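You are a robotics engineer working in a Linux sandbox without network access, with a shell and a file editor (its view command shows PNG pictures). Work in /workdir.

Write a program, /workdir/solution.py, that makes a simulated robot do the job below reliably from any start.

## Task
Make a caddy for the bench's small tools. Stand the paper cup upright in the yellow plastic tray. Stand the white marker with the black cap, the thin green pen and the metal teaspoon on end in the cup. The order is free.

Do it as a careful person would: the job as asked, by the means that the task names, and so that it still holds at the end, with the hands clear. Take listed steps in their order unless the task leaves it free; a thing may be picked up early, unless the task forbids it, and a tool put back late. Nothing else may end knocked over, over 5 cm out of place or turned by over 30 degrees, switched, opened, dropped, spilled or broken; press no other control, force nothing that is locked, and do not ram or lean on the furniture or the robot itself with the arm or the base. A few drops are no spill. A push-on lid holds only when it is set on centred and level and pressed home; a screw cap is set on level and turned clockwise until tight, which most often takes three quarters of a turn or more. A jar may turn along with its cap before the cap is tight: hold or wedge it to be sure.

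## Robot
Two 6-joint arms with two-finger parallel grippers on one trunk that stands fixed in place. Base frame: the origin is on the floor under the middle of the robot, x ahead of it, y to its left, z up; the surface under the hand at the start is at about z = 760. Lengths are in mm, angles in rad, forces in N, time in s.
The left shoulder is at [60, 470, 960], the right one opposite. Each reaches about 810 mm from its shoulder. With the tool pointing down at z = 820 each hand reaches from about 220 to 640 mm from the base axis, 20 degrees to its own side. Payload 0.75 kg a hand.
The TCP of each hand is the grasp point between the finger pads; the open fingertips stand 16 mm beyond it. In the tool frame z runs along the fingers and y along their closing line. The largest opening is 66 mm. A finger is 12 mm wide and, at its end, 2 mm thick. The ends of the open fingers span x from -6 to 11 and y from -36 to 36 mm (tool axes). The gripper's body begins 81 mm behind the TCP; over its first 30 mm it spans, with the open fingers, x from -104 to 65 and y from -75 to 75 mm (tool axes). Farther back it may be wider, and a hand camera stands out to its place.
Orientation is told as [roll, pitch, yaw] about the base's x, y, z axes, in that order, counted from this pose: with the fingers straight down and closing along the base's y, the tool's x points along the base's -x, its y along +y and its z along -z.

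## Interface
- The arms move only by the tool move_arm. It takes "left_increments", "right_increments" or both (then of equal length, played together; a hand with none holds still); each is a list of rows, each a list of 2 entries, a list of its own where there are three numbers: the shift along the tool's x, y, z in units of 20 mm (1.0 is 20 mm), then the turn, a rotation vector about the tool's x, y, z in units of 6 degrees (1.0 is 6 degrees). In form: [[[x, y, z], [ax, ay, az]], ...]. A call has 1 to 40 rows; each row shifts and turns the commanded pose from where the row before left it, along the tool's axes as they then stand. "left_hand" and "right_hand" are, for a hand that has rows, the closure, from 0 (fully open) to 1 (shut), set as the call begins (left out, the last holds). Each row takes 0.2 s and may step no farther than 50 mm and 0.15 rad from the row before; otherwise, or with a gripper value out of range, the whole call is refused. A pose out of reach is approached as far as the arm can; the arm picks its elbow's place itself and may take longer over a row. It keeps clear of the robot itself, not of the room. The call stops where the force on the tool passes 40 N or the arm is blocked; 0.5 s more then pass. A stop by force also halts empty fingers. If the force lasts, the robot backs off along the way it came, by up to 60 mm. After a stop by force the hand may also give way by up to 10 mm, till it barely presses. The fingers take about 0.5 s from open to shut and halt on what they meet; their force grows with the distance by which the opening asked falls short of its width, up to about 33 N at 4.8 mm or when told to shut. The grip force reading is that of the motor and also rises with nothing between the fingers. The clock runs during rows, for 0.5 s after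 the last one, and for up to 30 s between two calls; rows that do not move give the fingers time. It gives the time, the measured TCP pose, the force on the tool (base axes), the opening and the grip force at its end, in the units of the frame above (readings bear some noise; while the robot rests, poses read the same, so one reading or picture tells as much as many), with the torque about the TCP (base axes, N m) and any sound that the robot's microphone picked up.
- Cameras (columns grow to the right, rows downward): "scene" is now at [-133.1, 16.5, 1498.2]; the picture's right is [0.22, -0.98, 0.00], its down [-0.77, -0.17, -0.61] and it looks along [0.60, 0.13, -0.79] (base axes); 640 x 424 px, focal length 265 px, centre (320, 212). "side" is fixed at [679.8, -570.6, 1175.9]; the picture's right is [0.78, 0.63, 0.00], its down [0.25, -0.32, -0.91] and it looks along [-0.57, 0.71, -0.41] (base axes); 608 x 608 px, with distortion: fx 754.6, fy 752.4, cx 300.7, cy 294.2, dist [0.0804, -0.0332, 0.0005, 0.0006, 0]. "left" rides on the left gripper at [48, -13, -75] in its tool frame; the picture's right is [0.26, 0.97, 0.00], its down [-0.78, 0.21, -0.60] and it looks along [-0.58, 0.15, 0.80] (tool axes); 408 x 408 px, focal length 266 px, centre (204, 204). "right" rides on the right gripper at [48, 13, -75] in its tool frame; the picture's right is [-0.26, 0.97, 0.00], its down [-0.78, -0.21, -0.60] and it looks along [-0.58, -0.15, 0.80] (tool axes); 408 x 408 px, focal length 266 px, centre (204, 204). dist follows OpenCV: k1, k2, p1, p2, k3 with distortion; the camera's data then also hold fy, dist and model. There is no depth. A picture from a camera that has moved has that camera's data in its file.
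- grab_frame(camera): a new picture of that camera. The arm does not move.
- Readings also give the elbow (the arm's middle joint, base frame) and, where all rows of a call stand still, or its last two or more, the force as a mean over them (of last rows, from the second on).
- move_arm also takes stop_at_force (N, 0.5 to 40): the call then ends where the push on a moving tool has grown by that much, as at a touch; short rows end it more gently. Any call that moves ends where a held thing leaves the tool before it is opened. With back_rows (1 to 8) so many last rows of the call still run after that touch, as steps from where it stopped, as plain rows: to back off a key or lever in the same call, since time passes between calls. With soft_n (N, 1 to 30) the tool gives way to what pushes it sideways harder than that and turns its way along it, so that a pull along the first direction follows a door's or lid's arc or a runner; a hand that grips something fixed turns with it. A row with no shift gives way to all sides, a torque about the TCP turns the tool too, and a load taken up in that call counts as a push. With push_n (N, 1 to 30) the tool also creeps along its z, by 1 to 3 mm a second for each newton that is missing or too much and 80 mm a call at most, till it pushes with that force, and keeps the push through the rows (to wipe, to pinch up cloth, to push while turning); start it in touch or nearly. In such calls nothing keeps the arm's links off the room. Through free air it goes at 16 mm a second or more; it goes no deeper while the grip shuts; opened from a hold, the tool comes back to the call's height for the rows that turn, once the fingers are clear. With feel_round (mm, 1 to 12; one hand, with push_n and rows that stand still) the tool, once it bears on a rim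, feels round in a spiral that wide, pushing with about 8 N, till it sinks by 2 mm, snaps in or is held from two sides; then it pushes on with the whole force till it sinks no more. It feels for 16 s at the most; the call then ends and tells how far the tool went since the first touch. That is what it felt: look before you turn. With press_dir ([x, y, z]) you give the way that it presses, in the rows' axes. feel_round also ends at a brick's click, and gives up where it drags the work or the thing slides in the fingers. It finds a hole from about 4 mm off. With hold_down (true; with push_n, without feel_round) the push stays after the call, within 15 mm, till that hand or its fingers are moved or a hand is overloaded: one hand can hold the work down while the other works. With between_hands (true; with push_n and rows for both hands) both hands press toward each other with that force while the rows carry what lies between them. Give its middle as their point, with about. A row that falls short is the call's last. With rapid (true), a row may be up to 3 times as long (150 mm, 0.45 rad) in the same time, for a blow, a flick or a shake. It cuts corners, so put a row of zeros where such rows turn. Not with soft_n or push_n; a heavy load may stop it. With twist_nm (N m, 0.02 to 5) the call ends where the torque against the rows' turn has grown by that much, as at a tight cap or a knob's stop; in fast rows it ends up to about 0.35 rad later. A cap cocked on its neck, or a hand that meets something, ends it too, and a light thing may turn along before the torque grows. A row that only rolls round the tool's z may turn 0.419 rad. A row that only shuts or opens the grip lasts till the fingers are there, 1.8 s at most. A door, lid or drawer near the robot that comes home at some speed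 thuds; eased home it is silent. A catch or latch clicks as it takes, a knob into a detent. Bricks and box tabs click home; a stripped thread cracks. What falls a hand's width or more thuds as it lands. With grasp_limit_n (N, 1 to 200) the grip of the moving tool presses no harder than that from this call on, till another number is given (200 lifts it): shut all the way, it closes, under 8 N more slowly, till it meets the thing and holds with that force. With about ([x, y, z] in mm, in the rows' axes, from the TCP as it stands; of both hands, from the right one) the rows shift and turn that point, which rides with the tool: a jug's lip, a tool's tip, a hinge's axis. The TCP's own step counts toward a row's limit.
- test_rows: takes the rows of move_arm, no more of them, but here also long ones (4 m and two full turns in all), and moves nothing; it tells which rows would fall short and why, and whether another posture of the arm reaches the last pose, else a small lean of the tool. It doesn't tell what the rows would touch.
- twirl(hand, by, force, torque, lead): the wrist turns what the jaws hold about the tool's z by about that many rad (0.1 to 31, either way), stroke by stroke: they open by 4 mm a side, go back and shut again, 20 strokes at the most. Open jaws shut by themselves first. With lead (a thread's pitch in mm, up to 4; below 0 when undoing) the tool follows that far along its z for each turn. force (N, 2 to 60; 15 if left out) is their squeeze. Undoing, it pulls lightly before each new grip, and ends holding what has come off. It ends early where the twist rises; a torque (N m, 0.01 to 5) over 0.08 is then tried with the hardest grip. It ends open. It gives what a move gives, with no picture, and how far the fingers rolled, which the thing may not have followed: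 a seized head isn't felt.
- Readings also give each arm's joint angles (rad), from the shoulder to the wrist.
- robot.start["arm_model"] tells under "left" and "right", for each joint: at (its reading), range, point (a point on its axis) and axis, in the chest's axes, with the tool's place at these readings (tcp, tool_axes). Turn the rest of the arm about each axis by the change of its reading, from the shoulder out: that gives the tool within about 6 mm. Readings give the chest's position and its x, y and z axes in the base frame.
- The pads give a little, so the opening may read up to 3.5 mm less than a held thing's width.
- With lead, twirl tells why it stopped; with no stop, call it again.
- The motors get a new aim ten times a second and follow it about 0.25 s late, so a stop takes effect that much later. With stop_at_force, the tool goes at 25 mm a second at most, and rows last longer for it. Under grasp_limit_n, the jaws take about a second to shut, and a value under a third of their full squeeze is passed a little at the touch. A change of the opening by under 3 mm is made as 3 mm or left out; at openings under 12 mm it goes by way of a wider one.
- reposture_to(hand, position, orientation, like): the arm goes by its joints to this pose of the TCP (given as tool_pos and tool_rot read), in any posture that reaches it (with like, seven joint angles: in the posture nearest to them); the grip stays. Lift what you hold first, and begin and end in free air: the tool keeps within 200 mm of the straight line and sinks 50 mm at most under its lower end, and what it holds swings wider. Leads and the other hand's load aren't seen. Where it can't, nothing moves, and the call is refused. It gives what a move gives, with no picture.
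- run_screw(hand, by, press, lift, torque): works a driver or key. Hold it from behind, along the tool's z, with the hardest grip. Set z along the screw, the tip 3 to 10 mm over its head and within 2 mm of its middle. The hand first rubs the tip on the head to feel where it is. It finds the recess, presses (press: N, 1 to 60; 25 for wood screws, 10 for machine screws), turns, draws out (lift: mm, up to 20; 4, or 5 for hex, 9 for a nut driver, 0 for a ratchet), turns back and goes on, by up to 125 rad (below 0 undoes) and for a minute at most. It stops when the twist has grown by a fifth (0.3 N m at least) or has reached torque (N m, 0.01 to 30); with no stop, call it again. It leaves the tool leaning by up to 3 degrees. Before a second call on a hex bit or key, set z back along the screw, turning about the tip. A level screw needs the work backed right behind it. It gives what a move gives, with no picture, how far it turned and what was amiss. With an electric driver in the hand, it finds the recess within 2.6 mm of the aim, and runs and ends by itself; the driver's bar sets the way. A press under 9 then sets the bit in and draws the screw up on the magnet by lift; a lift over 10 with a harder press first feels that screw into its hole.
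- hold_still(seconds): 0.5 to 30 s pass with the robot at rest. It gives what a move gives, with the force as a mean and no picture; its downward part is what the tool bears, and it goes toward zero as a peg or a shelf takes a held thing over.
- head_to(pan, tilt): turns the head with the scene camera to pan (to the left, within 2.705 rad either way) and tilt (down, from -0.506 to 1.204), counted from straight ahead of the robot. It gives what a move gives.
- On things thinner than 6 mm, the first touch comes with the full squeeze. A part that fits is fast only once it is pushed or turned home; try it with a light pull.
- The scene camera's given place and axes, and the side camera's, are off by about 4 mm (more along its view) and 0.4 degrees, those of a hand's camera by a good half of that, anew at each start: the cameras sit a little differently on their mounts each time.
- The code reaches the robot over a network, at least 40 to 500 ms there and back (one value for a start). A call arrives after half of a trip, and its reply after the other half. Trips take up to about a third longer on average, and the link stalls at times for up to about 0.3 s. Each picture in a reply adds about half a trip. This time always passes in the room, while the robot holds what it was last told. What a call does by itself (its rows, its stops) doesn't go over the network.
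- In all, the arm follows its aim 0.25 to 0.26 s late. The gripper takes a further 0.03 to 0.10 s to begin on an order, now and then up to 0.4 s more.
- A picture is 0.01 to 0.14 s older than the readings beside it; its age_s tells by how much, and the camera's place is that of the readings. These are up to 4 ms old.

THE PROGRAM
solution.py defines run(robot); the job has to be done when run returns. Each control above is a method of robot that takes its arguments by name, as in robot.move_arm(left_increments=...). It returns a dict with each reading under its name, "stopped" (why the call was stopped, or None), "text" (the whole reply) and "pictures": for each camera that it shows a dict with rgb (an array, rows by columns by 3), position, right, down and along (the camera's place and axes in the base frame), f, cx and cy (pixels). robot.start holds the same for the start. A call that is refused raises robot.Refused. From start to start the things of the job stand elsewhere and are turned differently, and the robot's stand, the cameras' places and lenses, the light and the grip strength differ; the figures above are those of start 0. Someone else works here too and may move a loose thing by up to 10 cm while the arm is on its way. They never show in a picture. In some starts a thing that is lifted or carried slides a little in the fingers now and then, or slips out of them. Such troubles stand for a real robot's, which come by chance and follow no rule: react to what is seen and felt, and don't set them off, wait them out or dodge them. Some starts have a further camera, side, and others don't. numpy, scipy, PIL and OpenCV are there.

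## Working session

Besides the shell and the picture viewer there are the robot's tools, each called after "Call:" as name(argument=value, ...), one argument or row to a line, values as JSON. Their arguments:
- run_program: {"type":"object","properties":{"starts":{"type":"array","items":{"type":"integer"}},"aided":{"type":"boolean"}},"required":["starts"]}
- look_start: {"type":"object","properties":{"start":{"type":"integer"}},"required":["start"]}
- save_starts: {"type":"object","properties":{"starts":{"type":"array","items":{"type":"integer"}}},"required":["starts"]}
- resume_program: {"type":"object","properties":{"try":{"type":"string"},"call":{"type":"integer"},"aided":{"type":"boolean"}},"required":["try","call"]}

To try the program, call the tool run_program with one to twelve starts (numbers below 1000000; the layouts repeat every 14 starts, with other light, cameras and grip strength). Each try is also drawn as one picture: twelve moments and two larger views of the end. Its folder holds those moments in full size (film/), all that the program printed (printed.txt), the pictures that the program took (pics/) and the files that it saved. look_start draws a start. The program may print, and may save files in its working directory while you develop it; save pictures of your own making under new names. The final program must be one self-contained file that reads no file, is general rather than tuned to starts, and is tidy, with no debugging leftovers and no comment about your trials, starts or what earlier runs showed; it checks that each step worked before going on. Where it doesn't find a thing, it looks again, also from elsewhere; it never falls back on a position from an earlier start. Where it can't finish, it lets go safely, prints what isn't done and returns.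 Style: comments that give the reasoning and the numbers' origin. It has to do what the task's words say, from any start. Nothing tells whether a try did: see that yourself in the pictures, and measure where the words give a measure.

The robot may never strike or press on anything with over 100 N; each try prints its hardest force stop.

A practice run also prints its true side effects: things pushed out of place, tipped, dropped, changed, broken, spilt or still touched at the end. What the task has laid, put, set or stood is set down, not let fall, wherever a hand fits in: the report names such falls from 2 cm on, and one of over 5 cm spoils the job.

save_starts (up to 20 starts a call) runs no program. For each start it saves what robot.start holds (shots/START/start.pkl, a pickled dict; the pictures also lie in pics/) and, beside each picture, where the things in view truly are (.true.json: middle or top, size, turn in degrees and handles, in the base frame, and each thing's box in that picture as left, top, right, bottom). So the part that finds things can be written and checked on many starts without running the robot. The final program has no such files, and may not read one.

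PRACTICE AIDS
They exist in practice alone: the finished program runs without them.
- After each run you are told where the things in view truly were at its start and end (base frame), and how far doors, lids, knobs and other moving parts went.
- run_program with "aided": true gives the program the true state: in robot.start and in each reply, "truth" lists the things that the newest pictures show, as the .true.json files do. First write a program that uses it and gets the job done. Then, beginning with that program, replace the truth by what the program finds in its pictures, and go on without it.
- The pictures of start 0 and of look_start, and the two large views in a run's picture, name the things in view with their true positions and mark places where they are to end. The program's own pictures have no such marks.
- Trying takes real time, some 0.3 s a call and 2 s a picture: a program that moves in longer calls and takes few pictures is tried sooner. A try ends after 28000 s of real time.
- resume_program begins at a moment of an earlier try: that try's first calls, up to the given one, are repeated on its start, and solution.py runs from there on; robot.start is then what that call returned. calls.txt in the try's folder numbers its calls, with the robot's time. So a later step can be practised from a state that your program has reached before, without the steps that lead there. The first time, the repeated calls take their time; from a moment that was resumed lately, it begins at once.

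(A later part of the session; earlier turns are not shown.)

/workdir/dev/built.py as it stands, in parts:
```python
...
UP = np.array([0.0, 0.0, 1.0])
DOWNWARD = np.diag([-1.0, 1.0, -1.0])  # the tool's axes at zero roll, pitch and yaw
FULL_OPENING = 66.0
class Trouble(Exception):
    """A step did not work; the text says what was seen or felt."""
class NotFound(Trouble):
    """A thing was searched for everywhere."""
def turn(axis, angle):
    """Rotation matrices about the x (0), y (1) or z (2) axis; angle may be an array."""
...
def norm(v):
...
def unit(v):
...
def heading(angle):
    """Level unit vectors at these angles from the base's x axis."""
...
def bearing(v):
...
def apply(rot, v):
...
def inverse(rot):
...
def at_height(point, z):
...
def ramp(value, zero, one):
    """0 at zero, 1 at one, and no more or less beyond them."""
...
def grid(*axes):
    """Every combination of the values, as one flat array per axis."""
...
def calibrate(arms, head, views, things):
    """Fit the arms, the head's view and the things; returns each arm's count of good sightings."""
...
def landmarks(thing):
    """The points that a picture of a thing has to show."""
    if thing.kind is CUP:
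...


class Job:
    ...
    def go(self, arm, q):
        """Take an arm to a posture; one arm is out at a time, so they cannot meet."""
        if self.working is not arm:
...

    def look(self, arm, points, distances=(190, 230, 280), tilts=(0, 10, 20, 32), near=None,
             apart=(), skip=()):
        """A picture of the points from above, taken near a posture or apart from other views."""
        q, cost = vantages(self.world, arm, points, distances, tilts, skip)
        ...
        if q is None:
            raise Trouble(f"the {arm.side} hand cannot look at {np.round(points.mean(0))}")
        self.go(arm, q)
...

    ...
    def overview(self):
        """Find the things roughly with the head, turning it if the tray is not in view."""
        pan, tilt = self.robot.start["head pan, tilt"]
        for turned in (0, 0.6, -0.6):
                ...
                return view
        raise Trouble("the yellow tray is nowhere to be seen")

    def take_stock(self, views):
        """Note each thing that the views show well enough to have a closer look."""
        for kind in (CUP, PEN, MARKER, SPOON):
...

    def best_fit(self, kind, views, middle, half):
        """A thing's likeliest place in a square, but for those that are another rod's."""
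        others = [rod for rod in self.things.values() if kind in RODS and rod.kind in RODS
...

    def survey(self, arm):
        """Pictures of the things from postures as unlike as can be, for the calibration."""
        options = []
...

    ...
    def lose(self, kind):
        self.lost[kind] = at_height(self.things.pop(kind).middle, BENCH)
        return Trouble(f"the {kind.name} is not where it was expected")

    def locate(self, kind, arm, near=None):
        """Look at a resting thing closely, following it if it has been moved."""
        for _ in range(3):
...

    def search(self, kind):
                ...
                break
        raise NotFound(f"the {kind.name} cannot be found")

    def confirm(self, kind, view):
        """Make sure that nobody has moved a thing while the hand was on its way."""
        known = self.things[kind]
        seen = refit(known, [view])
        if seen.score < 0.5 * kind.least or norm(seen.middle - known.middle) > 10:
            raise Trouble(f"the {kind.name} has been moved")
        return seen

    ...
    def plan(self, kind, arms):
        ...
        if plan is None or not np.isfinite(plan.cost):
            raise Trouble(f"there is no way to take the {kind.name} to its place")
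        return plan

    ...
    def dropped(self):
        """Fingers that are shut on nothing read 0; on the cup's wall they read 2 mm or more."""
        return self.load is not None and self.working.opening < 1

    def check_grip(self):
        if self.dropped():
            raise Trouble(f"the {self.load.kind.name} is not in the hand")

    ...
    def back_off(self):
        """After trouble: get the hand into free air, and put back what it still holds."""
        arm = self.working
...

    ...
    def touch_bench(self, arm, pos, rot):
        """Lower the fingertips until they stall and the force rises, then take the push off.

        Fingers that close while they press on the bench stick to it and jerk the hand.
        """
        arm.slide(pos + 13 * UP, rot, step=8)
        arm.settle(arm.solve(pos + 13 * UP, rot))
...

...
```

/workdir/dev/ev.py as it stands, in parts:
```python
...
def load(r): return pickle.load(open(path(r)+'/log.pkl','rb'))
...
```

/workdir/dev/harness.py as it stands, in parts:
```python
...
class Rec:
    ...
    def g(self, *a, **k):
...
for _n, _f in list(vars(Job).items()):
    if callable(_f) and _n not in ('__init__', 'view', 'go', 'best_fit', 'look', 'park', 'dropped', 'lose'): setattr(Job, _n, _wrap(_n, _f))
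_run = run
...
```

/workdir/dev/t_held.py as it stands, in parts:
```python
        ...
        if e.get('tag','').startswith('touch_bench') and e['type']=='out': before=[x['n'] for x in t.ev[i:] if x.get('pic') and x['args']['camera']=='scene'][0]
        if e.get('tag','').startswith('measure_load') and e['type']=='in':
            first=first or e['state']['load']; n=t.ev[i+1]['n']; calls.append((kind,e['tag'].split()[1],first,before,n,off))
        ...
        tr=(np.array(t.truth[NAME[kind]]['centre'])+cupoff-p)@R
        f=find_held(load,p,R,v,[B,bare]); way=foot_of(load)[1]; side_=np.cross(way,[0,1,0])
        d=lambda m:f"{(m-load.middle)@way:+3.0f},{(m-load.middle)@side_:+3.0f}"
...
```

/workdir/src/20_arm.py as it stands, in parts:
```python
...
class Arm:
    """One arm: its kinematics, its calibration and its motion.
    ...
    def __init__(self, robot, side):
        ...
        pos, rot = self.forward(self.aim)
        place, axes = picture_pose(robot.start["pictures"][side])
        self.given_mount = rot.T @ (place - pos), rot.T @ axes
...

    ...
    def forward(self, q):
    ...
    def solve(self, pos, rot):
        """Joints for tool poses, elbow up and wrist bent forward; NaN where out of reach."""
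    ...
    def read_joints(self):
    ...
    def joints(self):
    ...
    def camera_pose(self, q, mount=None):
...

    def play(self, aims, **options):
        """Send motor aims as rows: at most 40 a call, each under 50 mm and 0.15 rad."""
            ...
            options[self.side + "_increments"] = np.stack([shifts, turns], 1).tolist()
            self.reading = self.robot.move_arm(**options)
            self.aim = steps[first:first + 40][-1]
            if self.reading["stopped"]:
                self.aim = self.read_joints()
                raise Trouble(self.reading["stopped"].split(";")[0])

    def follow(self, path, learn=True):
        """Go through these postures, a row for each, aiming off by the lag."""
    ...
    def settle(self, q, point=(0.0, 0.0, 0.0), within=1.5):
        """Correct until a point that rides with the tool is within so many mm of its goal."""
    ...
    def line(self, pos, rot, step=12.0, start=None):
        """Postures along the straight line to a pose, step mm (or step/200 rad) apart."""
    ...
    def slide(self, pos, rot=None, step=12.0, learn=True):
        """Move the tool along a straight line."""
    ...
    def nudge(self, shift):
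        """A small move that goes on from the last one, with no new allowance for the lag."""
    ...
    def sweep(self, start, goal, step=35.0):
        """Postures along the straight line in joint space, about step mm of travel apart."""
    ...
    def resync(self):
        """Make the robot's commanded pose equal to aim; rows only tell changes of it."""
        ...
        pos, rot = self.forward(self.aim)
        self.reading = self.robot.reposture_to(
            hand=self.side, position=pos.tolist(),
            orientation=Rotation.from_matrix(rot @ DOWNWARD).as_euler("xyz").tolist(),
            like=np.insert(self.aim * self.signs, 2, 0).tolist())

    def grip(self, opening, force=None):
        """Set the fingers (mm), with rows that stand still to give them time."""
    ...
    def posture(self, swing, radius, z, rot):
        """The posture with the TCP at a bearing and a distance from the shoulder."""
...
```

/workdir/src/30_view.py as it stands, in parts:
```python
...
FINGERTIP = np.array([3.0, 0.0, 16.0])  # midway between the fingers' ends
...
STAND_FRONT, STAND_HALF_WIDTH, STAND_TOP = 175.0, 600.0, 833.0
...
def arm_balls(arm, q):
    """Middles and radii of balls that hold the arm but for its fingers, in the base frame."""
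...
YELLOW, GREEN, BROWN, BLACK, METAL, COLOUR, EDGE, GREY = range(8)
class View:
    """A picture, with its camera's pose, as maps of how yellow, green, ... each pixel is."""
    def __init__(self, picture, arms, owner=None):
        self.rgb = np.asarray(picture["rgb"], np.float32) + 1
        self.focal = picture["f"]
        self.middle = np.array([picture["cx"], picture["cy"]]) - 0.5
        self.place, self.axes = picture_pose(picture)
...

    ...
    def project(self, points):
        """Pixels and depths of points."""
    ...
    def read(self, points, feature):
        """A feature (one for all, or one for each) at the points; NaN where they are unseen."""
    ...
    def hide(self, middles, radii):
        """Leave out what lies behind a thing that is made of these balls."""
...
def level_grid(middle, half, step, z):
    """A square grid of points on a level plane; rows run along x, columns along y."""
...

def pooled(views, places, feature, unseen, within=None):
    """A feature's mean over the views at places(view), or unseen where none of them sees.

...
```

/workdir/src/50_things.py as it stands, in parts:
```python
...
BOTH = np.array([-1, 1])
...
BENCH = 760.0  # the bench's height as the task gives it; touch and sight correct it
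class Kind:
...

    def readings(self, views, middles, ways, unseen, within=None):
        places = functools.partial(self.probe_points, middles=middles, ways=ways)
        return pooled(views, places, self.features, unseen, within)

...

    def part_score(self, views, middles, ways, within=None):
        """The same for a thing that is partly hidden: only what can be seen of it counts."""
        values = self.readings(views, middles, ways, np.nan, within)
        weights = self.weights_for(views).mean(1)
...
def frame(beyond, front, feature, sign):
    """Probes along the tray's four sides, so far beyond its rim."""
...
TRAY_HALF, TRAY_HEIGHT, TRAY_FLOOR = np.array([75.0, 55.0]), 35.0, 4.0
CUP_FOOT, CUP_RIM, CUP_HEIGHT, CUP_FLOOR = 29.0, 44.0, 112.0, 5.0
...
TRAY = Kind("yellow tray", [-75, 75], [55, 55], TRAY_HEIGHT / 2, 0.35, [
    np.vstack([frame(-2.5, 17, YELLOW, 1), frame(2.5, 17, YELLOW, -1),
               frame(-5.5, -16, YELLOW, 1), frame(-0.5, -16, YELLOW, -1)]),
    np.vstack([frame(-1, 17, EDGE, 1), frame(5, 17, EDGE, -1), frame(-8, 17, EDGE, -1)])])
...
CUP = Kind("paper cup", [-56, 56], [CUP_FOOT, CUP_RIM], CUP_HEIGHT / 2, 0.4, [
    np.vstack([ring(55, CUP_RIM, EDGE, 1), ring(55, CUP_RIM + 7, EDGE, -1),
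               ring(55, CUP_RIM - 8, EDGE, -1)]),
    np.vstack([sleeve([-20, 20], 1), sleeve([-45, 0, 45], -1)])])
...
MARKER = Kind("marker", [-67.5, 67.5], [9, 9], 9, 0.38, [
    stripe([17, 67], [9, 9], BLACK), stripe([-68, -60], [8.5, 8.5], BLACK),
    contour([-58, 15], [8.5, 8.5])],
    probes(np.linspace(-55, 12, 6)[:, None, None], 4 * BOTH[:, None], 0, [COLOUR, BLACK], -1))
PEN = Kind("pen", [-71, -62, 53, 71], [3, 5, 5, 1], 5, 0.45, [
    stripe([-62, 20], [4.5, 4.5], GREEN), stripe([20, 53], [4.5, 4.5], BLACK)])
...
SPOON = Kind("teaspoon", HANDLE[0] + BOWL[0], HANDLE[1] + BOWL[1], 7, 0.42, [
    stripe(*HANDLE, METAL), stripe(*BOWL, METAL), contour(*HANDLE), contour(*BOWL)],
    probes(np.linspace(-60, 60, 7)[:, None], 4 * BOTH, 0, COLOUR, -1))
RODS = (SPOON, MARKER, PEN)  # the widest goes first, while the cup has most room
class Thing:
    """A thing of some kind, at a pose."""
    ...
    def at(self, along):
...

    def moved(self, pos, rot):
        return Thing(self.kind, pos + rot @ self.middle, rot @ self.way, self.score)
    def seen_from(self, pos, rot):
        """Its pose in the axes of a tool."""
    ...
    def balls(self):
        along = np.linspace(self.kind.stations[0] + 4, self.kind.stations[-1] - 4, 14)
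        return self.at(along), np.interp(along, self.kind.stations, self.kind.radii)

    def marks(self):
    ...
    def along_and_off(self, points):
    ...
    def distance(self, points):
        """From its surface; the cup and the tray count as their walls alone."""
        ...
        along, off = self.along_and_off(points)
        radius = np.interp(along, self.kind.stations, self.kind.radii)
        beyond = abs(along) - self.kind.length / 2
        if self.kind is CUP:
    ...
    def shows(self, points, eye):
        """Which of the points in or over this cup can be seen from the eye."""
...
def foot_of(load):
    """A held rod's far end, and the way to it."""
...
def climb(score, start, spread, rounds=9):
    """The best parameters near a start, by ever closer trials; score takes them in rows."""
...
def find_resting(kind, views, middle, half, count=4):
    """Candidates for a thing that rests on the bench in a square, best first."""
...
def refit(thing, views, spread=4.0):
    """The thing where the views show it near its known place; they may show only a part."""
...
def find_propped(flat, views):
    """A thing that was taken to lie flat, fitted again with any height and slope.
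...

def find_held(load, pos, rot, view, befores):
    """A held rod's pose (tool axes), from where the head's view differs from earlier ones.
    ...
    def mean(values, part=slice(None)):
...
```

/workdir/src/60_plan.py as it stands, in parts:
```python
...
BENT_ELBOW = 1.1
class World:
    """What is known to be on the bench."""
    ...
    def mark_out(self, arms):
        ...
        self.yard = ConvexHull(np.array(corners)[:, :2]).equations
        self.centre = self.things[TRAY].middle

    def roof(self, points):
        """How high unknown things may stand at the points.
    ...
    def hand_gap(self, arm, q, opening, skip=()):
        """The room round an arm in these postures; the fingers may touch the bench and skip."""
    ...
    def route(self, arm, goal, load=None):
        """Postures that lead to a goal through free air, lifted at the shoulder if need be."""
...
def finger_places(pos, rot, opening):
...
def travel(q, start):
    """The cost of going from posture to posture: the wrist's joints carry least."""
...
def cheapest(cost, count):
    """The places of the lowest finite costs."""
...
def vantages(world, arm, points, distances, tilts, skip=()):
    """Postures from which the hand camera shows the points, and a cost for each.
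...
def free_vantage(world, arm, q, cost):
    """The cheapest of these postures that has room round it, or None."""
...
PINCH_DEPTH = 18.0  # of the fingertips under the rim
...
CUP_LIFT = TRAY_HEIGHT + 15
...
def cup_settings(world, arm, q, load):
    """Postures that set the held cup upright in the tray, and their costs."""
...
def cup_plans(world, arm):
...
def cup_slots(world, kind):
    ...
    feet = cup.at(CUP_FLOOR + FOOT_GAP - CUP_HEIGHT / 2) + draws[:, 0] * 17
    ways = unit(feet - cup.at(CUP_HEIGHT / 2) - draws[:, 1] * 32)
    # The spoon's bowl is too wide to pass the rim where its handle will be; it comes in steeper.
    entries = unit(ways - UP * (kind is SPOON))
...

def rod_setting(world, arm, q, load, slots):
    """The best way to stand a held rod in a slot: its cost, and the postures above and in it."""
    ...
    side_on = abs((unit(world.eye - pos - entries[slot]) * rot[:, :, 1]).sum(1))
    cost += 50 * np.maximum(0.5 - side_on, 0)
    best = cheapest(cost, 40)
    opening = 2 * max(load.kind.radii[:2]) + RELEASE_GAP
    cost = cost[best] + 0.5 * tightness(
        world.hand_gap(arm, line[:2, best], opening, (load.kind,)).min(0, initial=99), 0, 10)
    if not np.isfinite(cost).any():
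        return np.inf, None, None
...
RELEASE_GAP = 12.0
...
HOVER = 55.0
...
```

View /workdir/v/a.png

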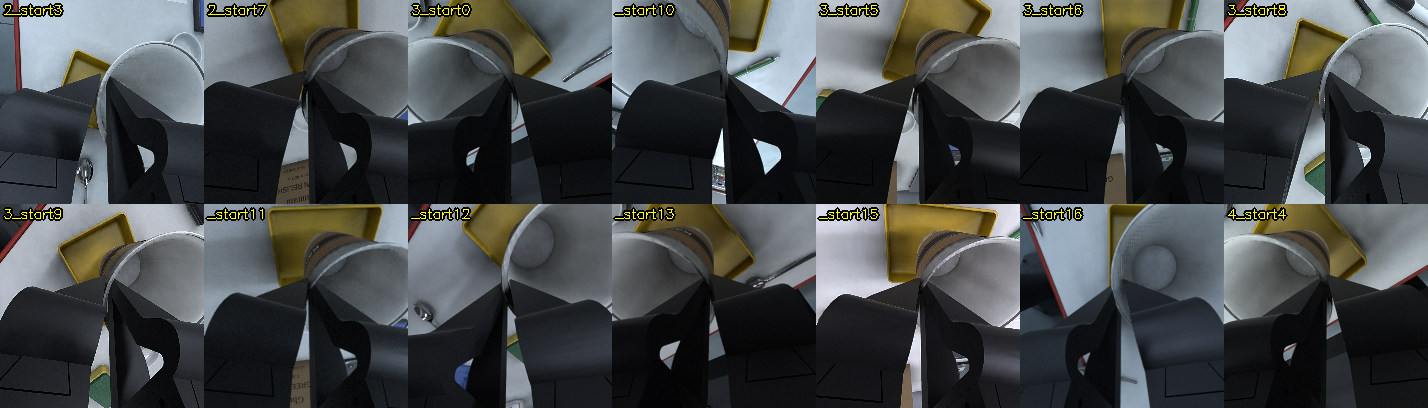

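```bash
cd /workdir; cp -r src /tmp/src_v013; python - <<'E'
p='src/50_things.py'; s=open(p).read()
a=s.index('def find_held')
s=s[:a]+'''def change_map(view, before, point):
    """How far each pixel is from all that an earlier view had within a pixel of it: 0 to 1.

    The camera has to be back at nearly the same place; the views are matched at the point.
    """
    corners = level_grid(point, 50, 100, point[2]).reshape(-1, 3)
    warp = cv2.getPerspectiveTransform(*(np.float32(v.project(corners)[0]) for v in (before, view)))
    old, free = (cv2.warpPerspective(image, warp, view.free.shape[::-1])
                 for image in (before.tones, np.float32(before.free)))
    free = (ndimage.minimum_filter(free, 3) > 0.99) & view.free
    new = view.tones - np.median((view.tones - old)[free], 0)  # the exposure may have changed
    box = np.ones((3, 3))
    change = np.maximum(new - cv2.dilate(old, box), cv2.erode(old, box) - new).max(2)
    return np.where(free, np.tanh(np.maximum(change, 0) / 0.15), np.nan)


def standing_out(view, change, axes, half, aside=0.0):
    """How much more has changed at points on rods' axes than beside them; NaN where unseen."""
    across = unit(np.cross(axes[:, -1:] - axes[:, :1], view.place - axes))
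    offsets = np.array([-0.4 * half, 0.4 * half, -half - 5, half + 5])[:, None] + aside
    pixels = np.moveaxis(view.project(axes + offsets[..., None] * across)[0], -1, 0)
    values = ndimage.map_coordinates(change, pixels[::-1], order=1, cval=np.nan)
    # The rod's shadow may lie on one of its sides, so the quieter side counts most.
    return values[:2].mean(0) - 0.7 * np.fmin(*values[2:]) - 0.3 * np.fmax(*values[2:])


def find_held(load, pos, rot, view, befores):
    """A held rod's pose (tool axes), from where the head's view differs from earlier ones.

    Between flat fingers it can swing about their closing line. It cannot slide far, as it is
    held near its end.
    """
    change = np.fmin.reduce([change_map(view, before, pos) for before in befores])
    foot, way = foot_of(load)
    reach = (foot - FINGERTIP) @ way
    pivot = foot - reach * way
    along = np.linspace(25, reach - 3, 14)
    half = load.radius(load.along_and_off(pivot + along[:, None] * way)[0])

    def score(x):
        """x: the swing, and how far the head sees the hand beside where it is read."""
        axes = pos + (pivot + along[:, None] * apply(turn(1, x[:, :1]), way)) @ rot.T
        seen = np.nan_to_num(standing_out(view, change, axes, half, x[:, 1:]), nan=0.1)
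        # Most rods have not swung at all, so it takes clear evidence to say that one has.
        return seen.mean(1) - 0.15 * ramp(abs(x[:, 0]), 0.05, 0.15) - (x[:, 1] / 20) ** 2

    seeds = np.stack(grid(np.radians(np.arange(-60, 61, 1.5)), [-4, -2, 0, 2, 4]), 1)
    (swing, _), value = climb(score, seeds[score(seeds).argmax()], [0.02, 1.5])
    swung = load.moved(pivot - turn(1, swing) @ pivot, turn(1, swing))
    return Thing(load.kind, swung.middle, swung.way, value)


def find_in_cup(rod, cup, views, befores):
    """A rod that was let go over the cup, as it stands out in what is new in the views."""
    changes = [change_map(*pair, cup.at(30)) for pair in zip(views, befores)]
    kind, upward = rod.kind, np.copysign(1, rod.way[2])
    along = np.linspace(25, kind.length - 4, 18)
    half = rod.radius((along - kind.length / 2) * upward)

    def pose(x):
        """From the x and y of its foot and of where it passes the rim."""
        level = np.pad(x.reshape(-1, 2, 2), ((0, 0), (0, 0), (0, 1)))
        feet = cup.at(CUP_FLOOR - CUP_HEIGHT / 2) + level[:, 0]
        return feet, unit(cup.at(CUP_HEIGHT / 2) + level[:, 1] - feet)

    def score(x):
        feet, ups = pose(x)
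        axes = feet[:, None] + along[:, None] * ups[:, None]
        total = length = 0
        for view, change in zip(views, changes):
            # Each view counts by the length that the rod has in it.
            seen = standing_out(view, change, axes, half)
            share = (np.isfinite(seen) * cup.shows(axes, view.place)
                     * norm(np.cross(ups[:, None], unit(view.place - axes))))
            total, length = total + (share * np.nan_to_num(seen)).sum(1), length + share.sum(1)
        in_wall = np.maximum(norm(x.reshape(-1, 2, 2)) + kind.radii[1] - [CUP_FOOT, CUP_RIM] - 2, 0)
        return total / (length + 3) - 0.03 * in_wall.sum(1)

    feet, tops = np.arange(-21, 22, 7.0), np.arange(-42, 43, 3.0)
    seeds = np.stack(grid(feet, feet, tops, tops), -1)
    seeds = seeds[(norm(seeds[:, :2]) < 25) & (norm(seeds[:, 2:]) < 43)]
    best, value = max((climb(score, seed, [4, 4, 1.5, 1.5]) for seed in
                       seeds[np.argsort(-score(seeds))[:24:4]]), key=lambda fit: fit[1])
    (foot,), (up,) = pose(best)
    return Thing(kind, foot + up * kind.length / 2, up * upward, value)
'''
s=s.replace('''        return self.at(along), np.interp(along, self.kind.stations, self.kind.radii)
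''','''        return self.at(along), self.radius(along)
''').replace('''    def moved(self, pos, rot):''','''    def radius(self, along):
        return np.interp(along, self.kind.stations, self.kind.radii)

    def moved(self, pos, rot):''').replace("        radius = np.interp(along, self.kind.stations, self.kind.radii)\n","        radius = self.radius(along)\n")
s=s.replace('''    def part_score(self, views, middles, ways, within=None):''','''    def part_score(self, views, middles, ways):''').replace('self.readings(views, middles, ways, np.nan, within)','self.readings(views, middles, ways, np.nan)').replace('def readings(self, views, middles, ways, unseen, within=None):','def readings(self, views, middles, ways, unseen):').replace('self.features, unseen, within)','self.features, unseen)')
open(p,'w').write(s)

p='src/30_view.py'; s=open(p).read()
a=s.index('def pooled')
s=s[:a]+'''def pooled(views, places, feature, unseen):
    """A feature's mean over the views at places(view), or unseen where none of them sees.

    Near views count most.
    """
    total = weight = 0
    for view in views:
        points = places(view)
        values = view.read(points, feature)
        share = np.isfinite(values) * (100 / norm(points - view.place)) ** 4
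        total, weight = total + share * np.nan_to_num(values), weight + share
    return np.where(weight > 0, total / (weight + 1e-12), unseen)
'''
s=s.replace('''        self.focal = picture["f"]
''','''        self.tones = cv2.GaussianBlur(np.log(self.rgb + 15), (0, 0), 0.6)
        self.focal = picture["f"]
''')
open(p,'w').write(s)

p='src/20_arm.py'; s=open(p).read()
s=s.replace('''            self.reading = self.robot.move_arm(**options)
            self.aim = steps[first:first + 40][-1]
            if self.reading["stopped"]:
                self.aim = self.read_joints()
                raise Trouble(self.reading["stopped"].split(";")[0])
''','''            self.order(self.robot.move_arm, **options)
            self.aim = steps[first:first + 40][-1]
''').replace('''    def play(self''','''    def order(self, control, **options):
        """Call one of the robot's controls. After a stop, it aims at where it is."""
        try:
            self.reading = control(**options)
        except self.robot.Refused as refusal:
            raise Trouble(f"the {self.side} arm refuses: {refusal}") from refusal
        if self.reading["stopped"]:
            self.aim = self.read_joints()
            raise Trouble(self.reading["stopped"].split(";")[0])

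    def play(self''').replace('''        self.reading = self.robot.reposture_to(
            hand=self.side, position=pos.tolist(),
            orientation=Rotation.from_matrix(rot @ DOWNWARD).as_euler("xyz").tolist(),
            like=np.insert(self.aim * self.signs, 2, 0).tolist())''','''        self.order(self.robot.reposture_to, hand=self.side, position=pos.tolist(),
                   orientation=Rotation.from_matrix(rot @ DOWNWARD).as_euler("xyz").tolist(),
                   like=np.insert(self.aim * self.signs, 2, 0).tolist())''')
open(p,'w').write(s)

p='src/60_plan.py'; s=open(p).read()
s=s.replace("        self.centre = self.things[TRAY].middle\n","")
s=s.replace('''    ways = unit(feet - cup.at(CUP_HEIGHT / 2) - draws[:, 1] * 32)
''','''    # A cap's edge or a clip would catch on the rim, so that is passed with 11 mm to spare.
    ways = unit(feet - cup.at(CUP_HEIGHT / 2) - draws[:, 1] * (CUP_RIM - 12 - kind.radii[1]))
''')
s=s.replace('''    cost += 50 * np.maximum(0.5 - side_on, 0)
''','''    cost += 50 * np.maximum(0.5 - side_on, 0)
    best = cheapest(cost, 500)
    shaft = (feet + entries)[slot[best], None] - ways[slot[best], None] * [[5], [30], [55], [80]]
    cost[best] += 15 * hidden(arm, line[-1, best], shaft, world.eye).mean(1)
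    cost[np.setdiff1d(np.arange(len(cost)), best)] = np.inf
''')
s=s.replace('''def rod_setting(''','''def hidden(arm, q, points, eye):
    """Which of each posture's points the arm hides from the eye."""
    middles, radii = arm_balls(arm, q)
    along = unit(points - eye) @ inverse(middles - eye)
    off_squared = norm(middles - eye)[:, None] ** 2 - along ** 2
    return ((off_squared < radii ** 2) & (along < norm(points - eye)[..., None])).any(-1)


def rod_setting(''')
open(p,'w').write(s)
E
cat > src/70_job.py <<'E'


# ---------------------------------------------------------------------------- the job

SURVEY_VIEWS = 8
ATTEMPTS = 7  # at each thing
IN_CUP = 0.15  # find_in_cup's score from which a rod is there


def landmarks(thing):
    """The points that a picture of a thing has to show."""
    if thing.kind is CUP:
        return np.vstack([thing.at(CUP_HEIGHT / 2) + 50 * heading(np.arange(8) * np.pi / 4),
                          thing.middle])
    if thing.kind is TRAY:
        x, y, z = grid(BOTH * TRAY_HALF[0], BOTH * TRAY_HALF[1], [TRAY_HEIGHT / 2])
        return thing.middle + np.c_[x, y, z] @ turn(2, bearing(thing.way)).T
    return thing.at(np.linspace(-80, 80, 5))


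class Job:
    def __init__(self, robot):
        self.robot = robot
        self.arms = [Arm(robot, side) for side in ("left", "right")]
        self.calibrated = []  # the arms that may be used
        self.world = World()
        self.things = self.world.things
        self.missing = set()  # the kinds of thing that are not where they were last known to be
        self.done = set()  # those that were seen to be where they belong
        self.views = []  # the latest pictures of the bench
        self.cup_views = []  # and of the cup in the tray
        self.bare_view = None  # the head's view with the arms parked
        self.head_seat = np.zeros(3), np.eye(3)  # the head camera's error, in its own axes
        self.working = None  # the arm that is out of its parking place
        self.clear = None  # its last posture in free air
        self.grasps = []  # the plans that were tried, the latest last
        self.load = None  # what it holds, in tool axes

    # -- moving and looking

    def view(self, arm=None):
        """A picture from an arm's camera, or else from the head."""
        camera = arm.side if arm else "scene"
        view = View(self.robot.grab_frame(camera=camera)["pictures"][camera], self.arms, arm)
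        if not arm:
            shift, swing = self.head_seat
            view.place, view.axes = view.place + view.axes @ shift, view.axes @ swing
        return view

    def park(self):
        if self.working:
            self.go(self.working, self.working.parked)
            self.working = self.clear = None

    def go(self, arm, q):
        """Take an arm to a posture; one arm is out at a time, so they cannot meet."""
        if self.working is not arm:
            self.park()
        self.working, self.clear = arm, None
        for last in (False, False, True):
            path = self.world.route(arm, q, self.load)
            try:
                arm.follow(path)
                break
            except Trouble:
                # Only a stop that a stretched arm's own friction explains is worth going on from.
                if last or arm.joints[2] > BENT_ELBOW or self.dropped():
                    raise
        self.clear = q

    def look_from(self, arm, q):
        self.go(arm, q)
        if arm.opening < FULL_OPENING - 4:
            arm.grip(FULL_OPENING)
        return self.view(arm)

    def look(self, arm, points, distances=(190, 230, 280), tilts=(0, 10, 20, 32), near=None,
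             apart=(), skip=()):
        """A picture of the points from above, taken near a posture or apart from other views."""
        q, cost = vantages(self.world, arm, points, distances, tilts, skip)
        places = arm.camera_pose(q)[0]
        cost += (norm(places - points.mean(0)) / 40
                 + travel(q, arm.joints if near is None else near))
        for view in apart:
            cost += 0.2 * np.maximum(120 - norm((places - view.place)[:, :2]), 0)
        q = free_vantage(self.world, arm, q, cost)
        if q is None:
            raise Trouble(f"the {arm.side} hand cannot look at {np.round(points.mean(0))}")
        return self.look_from(arm, q)

    # -- getting to know the bench

    def get_bearings(self):
        for arm in self.arms:
            arm.resync()
            drawn_in = arm.posture(arm.joints[0], 330, arm.shoulder[2] + 80, arm.pose[1])
            arm.follow(np.vstack([arm.sweep(arm.joints, drawn_in),
                                  arm.sweep(drawn_in, arm.parked)]))
        self.bare_view = head = self.overview()
        self.world.eye = head.place
        self.views = [view for arm in self.arms for view in self.survey(arm)]
        place, axes = head.place, head.axes
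        counts = calibrate(self.arms, head, self.views, list(self.things.values()))
        self.head_seat = (head.place - place) @ axes, axes.T @ head.axes
        self.calibrated = [arm for arm, count in zip(self.arms, counts) if count >= 5]
        self.take_stock(self.views)
        return counts

    def overview(self):
        """Find the things roughly with the head, turning it if the tray is not in view."""
        pan, tilt = self.robot.start["head pan, tilt"]
        for turned in (0, 0.6, -0.6):
            if turned:
                self.robot.head_to(pan=pan + turned, tilt=tilt)
            view = self.view()
            tray = find_resting(TRAY, [view], 550 * heading(pan + turned), 480)[0]
            if tray.score > 0.4 * TRAY.least:
                self.things[TRAY] = tray
                self.take_stock([view])
                return view
        raise Trouble("the yellow tray is nowhere to be seen")

    def take_stock(self, views):
        """Note each thing that the views show well enough to have a closer look."""
        for kind in (CUP, PEN, MARKER, SPOON):
            found = self.best_fit(kind, views, self.things[TRAY].middle, 420)
            if found.score > 0.8 * kind.least:
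                self.things[kind] = found
        self.world.mark_out(self.arms)

    def best_fit(self, kind, views, middle, half):
        """A thing's likeliest place in a square, but for those that are another rod's."""
        others = [self.things[rod] for rod in set(RODS) & set(self.things) - self.missing - {kind}
                  if kind in RODS and (rod in self.done or self.things[rod].score > rod.least)]
        for thing in find_resting(kind, views, middle, half, 6):
            taken = any(np.median(rod.distance(thing.balls()[0])) < 4 for rod in others)
            if thing.middle[0] > STAND_FRONT and not taken:
                return thing
        return Thing(kind, middle, UP)

    def survey(self, arm):
        """Pictures of the things from postures as unlike as can be, for the calibration."""
        options = []
        for thing in self.things.values():
            q, cost = vantages(self.world, arm, thing.middle[None], [270, 340], [0, 15, 30], (CUP,))
            q = q[cost < 5][::3]
            # Until the calibration is done, a hand may be 30 mm from where it is read.
            lowest = finger_places(*arm.forward(q), FULL_OPENING)[..., 2].min(-1)
            options.append(q[(lowest > BENCH + CUP_HEIGHT + 45)
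                             & (self.world.hand_gap(arm, q, FULL_OPENING) > 45)])
        chosen = []
        for q in itertools.islice(itertools.cycle([q for q in options if len(q)]), SURVEY_VIEWS):
            unlike = [norm((q - other) * [2, 2, 2, 1, 1.5, 0.4]) for other in chosen]
            chosen.append(q[np.min(unlike or [-travel(q, arm.joints)], 0).argmax()])
        views = []
        while chosen:
            nearest = travel(np.array(chosen), arm.joints).argmin()
            views.append(self.look_from(arm, chosen.pop(nearest)))
        return views

    # -- keeping track of the things

    def note(self, thing):
        """Adopt a thing's new pose. What stands in the cup goes along with it."""
        if thing.kind is CUP:
            for kind in self.done - {CUP}:
                self.things[kind].middle += thing.middle - self.things[CUP].middle
        self.things[thing.kind] = thing
        self.missing.discard(thing.kind)

    def lose(self, kind):
        self.missing.add(kind)
        self.done.discard(kind if kind in RODS else CUP)
        return Trouble(f"the {kind.name} is not where it was expected")

    def locate(self, kind, arm, guess, near=None):
        """Look at a resting thing closely, following it if it has been moved."""
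        for _ in range(3):
            self.views = [self.look(arm, landmarks(guess), near=near, skip=(kind,))]
            seen = self.best_fit(kind, self.views, guess.middle, 140)
            if seen.score < 0.5 * kind.least:
                raise self.lose(kind)
            if norm((seen.middle - guess.middle)[:2]) < 25:
                break
            guess = seen
        # What has fallen or been pushed may lie on something, which one view cannot tell.
        if kind in RODS and (kind in self.missing or seen.score < 1.15 * kind.least):
            self.views.append(self.look(arm, landmarks(seen), apart=self.views))
            propped = find_propped(seen, self.views)
            seen.score = max(propped.score, refit(seen, self.views).score)
            if propped.at(BOTH * kind.length / 2)[:, 2].max() > BENCH + kind.height + 8:
                seen = propped
        if seen.score < 0.85 * kind.least:
            raise self.lose(kind)
        self.note(seen)

    def search(self, kind):
        """Look for a thing where the head suggests, and then all round where it was lost."""
        last = at_height(self.things.get(kind, self.things[TRAY]).middle, BENCH)
        self.park()
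        hint = self.best_fit(kind, [self.view()], last, 420)
        spots = level_grid(last, 450, 150, BENCH).reshape(-1, 3)
        spots = spots[np.argsort(norm(spots - last))]
        spots = spots[(spots[:, 0] > STAND_FRONT + 30) & (self.world.roof(spots) < BENCH + 80)]
        for spot in [hint.middle] * int(hint.score > 0.7 * kind.least) + list(spots):
            for arm in sorted(self.calibrated, key=lambda arm: norm(arm.shoulder - spot)):
                try:
                    patch = spot + 70 * heading(np.arange(6) * np.pi / 3)
                    view = self.look(arm, patch, (280, 330), skip=(CUP,))
                except Trouble:
                    continue
                guess = self.best_fit(kind, [view], spot, 180)
                if guess.score > 0.6 * kind.least:
                    with contextlib.suppress(Trouble):
                        return self.locate(kind, arm, guess)
                break
        raise NotFound(f"the {kind.name} cannot be found")

    def find(self, *kinds):
        for kind in kinds:
            if kind in self.missing or kind not in self.things:
                self.search(kind)

    def confirm(self, kind, view):
        """Make sure that nobody has moved a thing while the hand was on its way.

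        A rod of which only a part is seen may seem to have shifted along itself.
        """
        known = self.things[kind]
        seen = refit(known, [view])
        along, off = known.along_and_off(seen.middle)
        if seen.score < 0.6 * kind.least or off > 8 or abs(along) > 20:
            raise Trouble(f"the {kind.name} has been moved")

    def confirm_tray(self, view):
        """What the head sees of the tray, past the cup in the hand, has to be yellow."""
        tray = self.things[TRAY]
        middles, radii = self.load.moved(*self.working.pose).balls()
        view.hide(middles, radii + 8)
        inside = frame(-9, 10, YELLOW, 1)[:, :3] @ turn(2, bearing(tray.way)).T
        if (view.read(tray.middle + inside, YELLOW) < 0.3).mean() > 0.12:
            raise self.lose(TRAY)

    def confirm_cup(self, view):
        """The arm may hide the cup from the head; it has been moved if it shows elsewhere."""
        known = self.things[CUP]
        seen = self.best_fit(CUP, [view], known.middle, 130)
        if (norm(seen.middle - known.middle) > 14
                and seen.score > max(0.5 * CUP.least, refit(known, [view]).score)):
            raise self.lose(CUP)

    # -- the cup in the tray

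    def cup_in_tray(self):
        tray = self.things[TRAY]
        local = (self.things[CUP].middle - tray.middle) @ turn(2, bearing(tray.way))
        return all(abs(local[:2]) < TRAY_HALF - CUP_FOOT + 2)

    def inspect_cup(self, arm):
        """Look at the cup from three sides; it has to stand upright in the tray."""
        cup = self.things[CUP]
        self.note(Thing(CUP, at_height(cup.middle, BENCH + TRAY_FLOOR + CUP.height), UP))
        rim = self.things[CUP].at(CUP_HEIGHT / 2 + 10) + 58 * heading(np.arange(8) * np.pi / 4)
        views = []
        for _ in range(3):
            views.append(self.look(arm, rim, (190, 230), (15, 25, 35), apart=views, skip=(CUP,)))
        self.judge_cup(views)

    def judge_cup(self, views):
        self.cup_views = views
        cup = refit(self.things[CUP], views, 8)
        if cup.score < 0.7 * CUP.least:
            raise self.lose(CUP)
        self.note(cup)
        for view in views:
            view.hide(*cup.balls())
        tray = refit(self.things[TRAY], views)
        if tray.score < 0.7 * TRAY.least:
            raise self.lose(TRAY)
        self.note(tray)
        if not self.cup_in_tray():
            raise self.lose(CUP)
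        self.done.add(CUP)

    def inspect_rod(self, kind):
        """Take the last pictures of the cup again: the rod has to be what is new in them."""
        befores, views = self.cup_views[::-1], []
        for before in befores:
            arm = before.owner
            self.go(arm, before.motors + arm.offsets)
            arm.settle(self.clear, within=2.5)
            if arm.opening < FULL_OPENING - 4:
                arm.grip(FULL_OPENING)
            views.append(self.view(arm))
        self.missing.add(kind)
        self.judge_cup(views)
        rod = find_in_cup(self.things[kind], self.things[CUP], views, befores)
        if rod.score < IN_CUP:
            raise Trouble(f"the {kind.name} is not seen in the cup")
        self.note(rod)
        self.done.add(kind)

    # -- taking and letting go

    def plan(self, kind, arms):
        if kind is CUP:
            plans = [plan for arm in arms for plan in cup_plans(self.world, arm)]
        else:
            slots = cup_slots(self.world, kind)
            plans = [plan for arm in arms
                     for plan in rod_plans(self.world, arm, self.things[kind], self.views, slots)]
        for plan, tried in itertools.product(plans, self.grasps):
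            plan.cost += 2 * (plan.arm is tried.arm and travel(plan.q, tried.q) < 0.3)
        plan = min(plans, key=lambda plan: plan.cost, default=None)
        if plan is None or not np.isfinite(plan.cost):
            raise Trouble(f"there is no way to take the {kind.name} to its place")
        return plan

    def reach_for(self, kind):
        """Bring a hand just over a thing. That hand's own camera has measured it and its goal."""
        plan = self.plan(kind, self.calibrated)
        arm = plan.arm
        if kind is CUP:
            self.locate(TRAY, arm, self.things[TRAY])
        elif self.cup_views[0].owner is not arm:
            self.inspect_cup(arm)
        self.locate(kind, arm, self.things[kind], plan.q)
        plan = self.plan(kind, [arm])
        self.grasps.append(plan)
        pos, rot = arm.forward(plan.q)
        self.go(arm, arm.solve(pos - plan.way_in, rot))
        arm.grip(plan.opening)
        self.confirm(kind, self.view(arm))
        # The last look is from where the fingertips are about to pass the thing's top.
        height = PINCH_DEPTH + 8 if kind is CUP else 2 * kind.height + 3
        near = pos - unit(plan.way_in) * height
        arm.slide(near, rot, step=8)
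        arm.settle(arm.solve(near, rot))
        self.confirm(kind, self.view(arm))
        return arm, pos, rot

    def dropped(self):
        """Fingers that are shut on nothing read 0; on the cup's wall they read 2 mm or more."""
        return self.load is not None and self.working.opening < 1

    def check_grip(self):
        if self.dropped():
            raise Trouble(f"the {self.load.kind.name} is not in the hand")

    def let_go(self, arm, opening):
        self.note(self.load.moved(*arm.pose))
        self.load = None
        arm.grip(opening)

    def back_off(self):
        """After trouble: get the hand into free air, and put back what it still holds."""
        arm, fallen = self.working, self.dropped() and self.load.kind
        if fallen:
            self.let_go(arm, self.grasps[-1].opening)
            self.lose(fallen)
        if self.clear is not None:
            arm.slide(*arm.forward(self.clear), step=8)
        if self.load:
            plan = self.grasps[-1]
            pos, rot = arm.forward(plan.q)
            self.go(arm, arm.solve(pos - plan.way_in, rot))
            arm.slide(pos + 3 * UP, rot, step=6)
            self.let_go(arm, plan.opening)
            arm.slide(pos - plan.way_in, rot)
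        if fallen in RODS:
            rod = self.things[fallen]
            if norm((rod.middle - self.things[CUP].middle)[:2]) < CUP_RIM + 20:
                self.inspect_rod(fallen)

    # -- the cup

    def move_cup(self):
        self.find(TRAY, CUP)
        if self.cup_in_tray():
            return self.inspect_cup(self.views[0].owner)
        arm, pos, rot = self.reach_for(CUP)
        arm.slide(pos, rot, step=6)
        arm.settle(self.grasps[-1].q)
        self.load = self.things[CUP].seen_from(*arm.pose)
        arm.grip(0, force=10)
        self.check_grip()
        down, cost = cup_settings(self.world, arm, arm.joints, self.load)
        goal, goal_rot = arm.forward(down[cost.argmin()])
        self.clear = None
        arm.slide(pos + UP * CUP_LIFT, rot, step=8)
        arm.slide(goal + UP * (CUP_LIFT - TRAY_FLOOR), goal_rot)
        self.clear = arm.joints
        self.check_grip()
        self.confirm_tray(self.view())
        arm.slide(goal + UP * 6, goal_rot, step=8)
        arm.slide(goal, goal_rot, step=3)
        self.let_go(arm, 20)
        arm.slide(goal + UP * (PINCH_DEPTH + 30), goal_rot, step=8)
        self.inspect_cup(arm)

    # -- the rods

    def touch_bench(self, arm, pos, rot):
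        """Lower the fingertips until they stall and the force rises, then take the push off.

        Fingers that close while they press on the bench stick to it and jerk the hand. Past the
        bench's edge there is nothing to touch, and the rod is reached all the same.
        """
        arm.slide(pos + 5 * UP, rot, step=4, learn=False)
        stalled, friction = 0.0, arm.upward_force
        while stalled < 6 and (stalled < 2 or arm.upward_force < friction + 4):
            height = arm.pose[0][2]
            if height < pos[2] - 6:
                return
            arm.nudge(-1.5 * UP)
            sunk = height - arm.pose[0][2]
            stalled = max(stalled + 1.5 - sunk, 0) if sunk < 1.2 else 0.0
            friction = friction if stalled else arm.upward_force
        arm.nudge((stalled + 1.5) * UP)

    def pick_rod(self, kind):
        arm, pos, rot = self.reach_for(kind)
        if (pos + rot @ FINGERTIP)[2] < BENCH + 4:
            self.touch_bench(arm, pos, rot)
        else:
            arm.slide(pos, rot, step=6)
            arm.settle(self.grasps[-1].q)
        now, now_rot = arm.pose
        # The closing fingers bring the rod into the plane midway between them.
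        self.load = self.things[kind].seen_from(at_height(now, pos[2]), now_rot)
        self.load.middle[1], self.load.way = 0, unit(self.load.way * [1, 0, 1])
        arm.grip(0, force=200)
        self.check_grip()
        arm.slide(now + UP * HOVER, rot, step=8)
        self.check_grip()
        return arm

    def aim_rod(self, arm):
        """Bring the held rod over a slot as it now sits in the fingers; gives the posture in it."""
        befores = [self.view(), self.bare_view]
        slots = cup_slots(self.world, self.load.kind)
        for _ in range(4):
            _, above, inside = rod_setting(self.world, arm, arm.joints, self.load, slots)
            if above is None:
                break
            self.go(arm, above)
            arm.settle(above, foot_of(self.load)[0], 2.5)
            self.check_grip()
            view = self.view()
            self.confirm_cup(view)
            seen = find_held(self.load, *arm.pose, view, befores)
            if seen.score < 0.25 or norm(foot_of(seen)[0] - foot_of(self.load)[0]) < 12:
                return inside
            self.load = seen
        raise Trouble(f"the {self.load.kind.name} is held so that it cannot be stood in the cup")

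    def stand_rod(self, kind):
        self.find(kind)
        arm = self.pick_rod(kind)
        arm.slide(*arm.forward(self.aim_rod(arm)), step=7)
        self.let_go(arm, arm.opening + RELEASE_GAP)
        pos, rot = arm.pose
        arm.slide(pos - 25 * rot[:, 2] + 15 * UP, rot, step=8)
        arm.slide(pos - 30 * rot[:, 2] + 50 * UP, rot)
        self.inspect_rod(kind)

    # -- all of it

    def recover(self):
        for _ in range(3):
            try:
                return self.back_off()
            except Trouble as trouble:
                print(trouble)

    def work(self):
        attempts = dict.fromkeys((CUP, *RODS), ATTEMPTS)
        while True:
            waiting = [kind for kind in (RODS if CUP in self.done else [CUP])
                       if kind not in self.done and attempts[kind] > 0]
            if not waiting:
                return
            kind = waiting[0]
            attempts[kind] -= 1
            try:
                self.move_cup() if kind is CUP else self.stand_rod(kind)
            except Trouble as trouble:
                print(trouble)
                if isinstance(trouble, NotFound):
                    attempts[kind] = 0
                self.recover()


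def run(robot):
    job = Job(robot)
    try:
        job.get_bearings()
        job.work()
        job.park()
    except Trouble as trouble:
        print(trouble)
        job.recover()
    for kind in (CUP, *RODS):
        if kind not in job.done:
            print(f"Not done: the {kind.name} was not seen in its place.")
E
sed -i "s/'go', 'best_fit', 'look', 'park', 'dropped', 'lose')/'go', 'best_fit', 'look', 'look_from', 'park', 'dropped', 'lose', 'note', 'find', 'cup_in_tray')/" dev/harness.py
sh dev/mk.sh; cd dev; cat load.py; sed -i "s/measure_load') and e\['type'\]=='in':/measure_load') and e['type']=='in':/" t_held.py; python t_held.py '01[234]' | sed 's/true [^g]*got//g'
```

```text
1798 solution.py
import sys,pickle,glob,os,time,numpy as np,cv2
sys.path.insert(0,'/workdir')
def build(extra=(),out='/workdir/dev/built.py',upto='99'):
    s=''.join(open(f).read() for f in sorted(glob.glob('/workdir/src/*.py')) if os.path.basename(f)[:2]<=upto)+''.join(open(f).read() for f in extra)
    open(out,'w').write(s)
build(); 
from built import *
np.set_printoptions(precision=1,suppress=True,linewidth=200)
class Rb: pass
def survey(run):
    D=pickle.load(open(run+'/log.pkl','rb')); r=Rb(); r.start=D['start']; A={k:Arm(r,k) for k in('left','right')}
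    T={}
    for t in [D['start']['truth']]+[e['truth'] for e in D['log']]:
        for th in (t['things'] if isinstance(t,dict) else t):
            if 'centre' in th or th['name']=='tester tray': T[th['name']]=th
    return D,A,T
def mkview(e,A):
    for a in A.values(): a.reading=e['r']
    return View(e['pic'],list(A.values()),A.get(e['side']))
SURV=sorted(glob.glob('/workdir/runs/00[67]_start*'),key=lambda s:int(s.split('start')[1]))
/012_start3 tea90   -0, +1 s0.70 | mar128   -0, +1 s0.78 | pen207   -0, +2 s0.86 | pen210   -0, +1 s0.86
/012_start7 tea85   -0, -1 s0.39 | mar118   -0, -1 s0.97 | pen147   -0, -3 s0.93
/013_start0 tea93   -0, -2 s0.48 | mar135   -0, -2 s0.85 | pen168   -0, -0 s0.66
013_start10 tea132   -0, -0 s0.14 | mar173   -0, -0 s0.79 | pen208   -0, +1 s0.93
/013_start5 tea92   -0, +0 s0.26 | mar159   -0, -1 s0.79 | pen191   -0, -1 s0.85 | pen193   -0, -1 s0.89
/013_start6 tea98   -0, -2 s0.41 | mar137   -0, -2 s0.84 | pen168   -0, +0 s0.94
/013_start8 tea99   -0, -1 s0.72 | mar133   -0, -3 s0.63 | mar135   -0, -2 s0.83 | mar138   -0, -3 s0.75 | pen204   -0, -0 s0.89
/013_start9 tea86   -0, +3 s0.26 | tea88   -0, +2 s0.44 | mar123   -0, -2 s0.91 | pen183   -0, +2 s0.90
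014_start11 tea131   -0, -0 s0.33 | mar169   -0, -2 s0.77 | pen234   -0, +1 s0.84
014_start12 tea98   -0, -3 s0.29 | mar138   -0, +0 s0.54 | pen170   -0, -0 s0.95
014_start13 tea90   -0, -0 s0.62 | mar134   -0, +2 s0.89 | pen167   -0, +2 s0.89
014_start15 tea121   -0, +1 s0.35 | tea123   -0, +1 s0.54 | mar154   -0, -2 s0.75 | pen187   -0, +1 s0.95
014_start16 tea99   -0, -3 s0.59 | mar139   -0, +2 s0.84 | pen170   -0, +0 s0.94
/014_start4 tea86   -0, -3 s0.51 | tea89   -0, -3 s0.51 | mar131   -0, -0 s0.58 | pen162   -0, -1 s0.96
```

```bash
cd /workdir/dev; python - <<'E'
s=open('t_held.py').read()
s=s.replace("""        f=find_held(load,p,R,v,[B,bare]);""","""        if '-s' in sys.argv:
            foot,way=foot_of(load); pv=foot-((foot-FINGERTIP)@way)*way; o=[]
            for a in(-30,-12,12,30):
                T_=turn(1,np.radians(a)); g=find_held(load.moved(pv-T_@pv,T_),p,R,v,[B,bare]); o.append(f"{norm(foot_of(g)[0]-foot):.0f}/{g.score:.2f}")
            if kind is SPOON or max(float(x.split('/')[0]) for x in o)>8: out.append(kind.name[:3]+' '+' '.join(o))
            continue
        f=find_held(load,p,R,v,[B,bare]);""")
open('t_held.py','w').write(s)
E
python t_held.py '01[234]' -s
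```

```text
/012_start3 tea 2/0.57 13/0.56 2/0.54 2/0.54
/012_start7 tea 3/0.25 4/0.25 10/0.24 5/0.23
/013_start0 tea 7/0.31 3/0.33 11/0.36 3/0.27
013_start10 tea 68/0.10 29/0.10 26/0.09 71/0.09
/013_start5 tea 1/0.11 19/0.15 2/0.12 2/0.12 | mar 2/0.63 2/0.64 13/0.62 2/0.59
/013_start6 tea 6/0.27 6/0.27 13/0.29 5/0.24 | mar 5/0.76 3/0.75 12/0.72 5/0.70
/013_start8 tea 1/0.59 3/0.56 3/0.56 2/0.56 | mar 10/0.50 10/0.50 13/0.50 3/0.46 | mar 4/0.65 1/0.59 12/0.64 7/0.60
/013_start9 tea 15/0.11 20/0.19 14/0.12 64/0.13 | tea 5/0.29 20/0.36 5/0.29 5/0.29 | mar 5/0.75 6/0.76 10/0.76 5/0.69
014_start11 tea 70/0.18 20/0.20 1/0.19 1/0.20 | mar 4/0.61 5/0.62 11/0.67 6/0.66
014_start12 tea 7/0.14 7/0.14 18/0.17 7/0.11
014_start13 tea 3/0.46 3/0.46 2/0.48 4/0.48 | pen 8/0.81 11/0.84 8/0.74 8/0.74
014_start15 tea 3/0.21 20/0.28 0/0.19 70/0.27 | tea 2/0.38 16/0.46 1/0.40 1/0.40 | mar 2/0.61 2/0.59 10/0.62 121/0.67
014_start16 tea 6/0.47 8/0.45 16/0.46 6/0.40
/014_start4 tea 8/0.39 6/0.38 15/0.43 15/0.33 | tea 10/0.42 8/0.37 17/0.43 8/0.37
```

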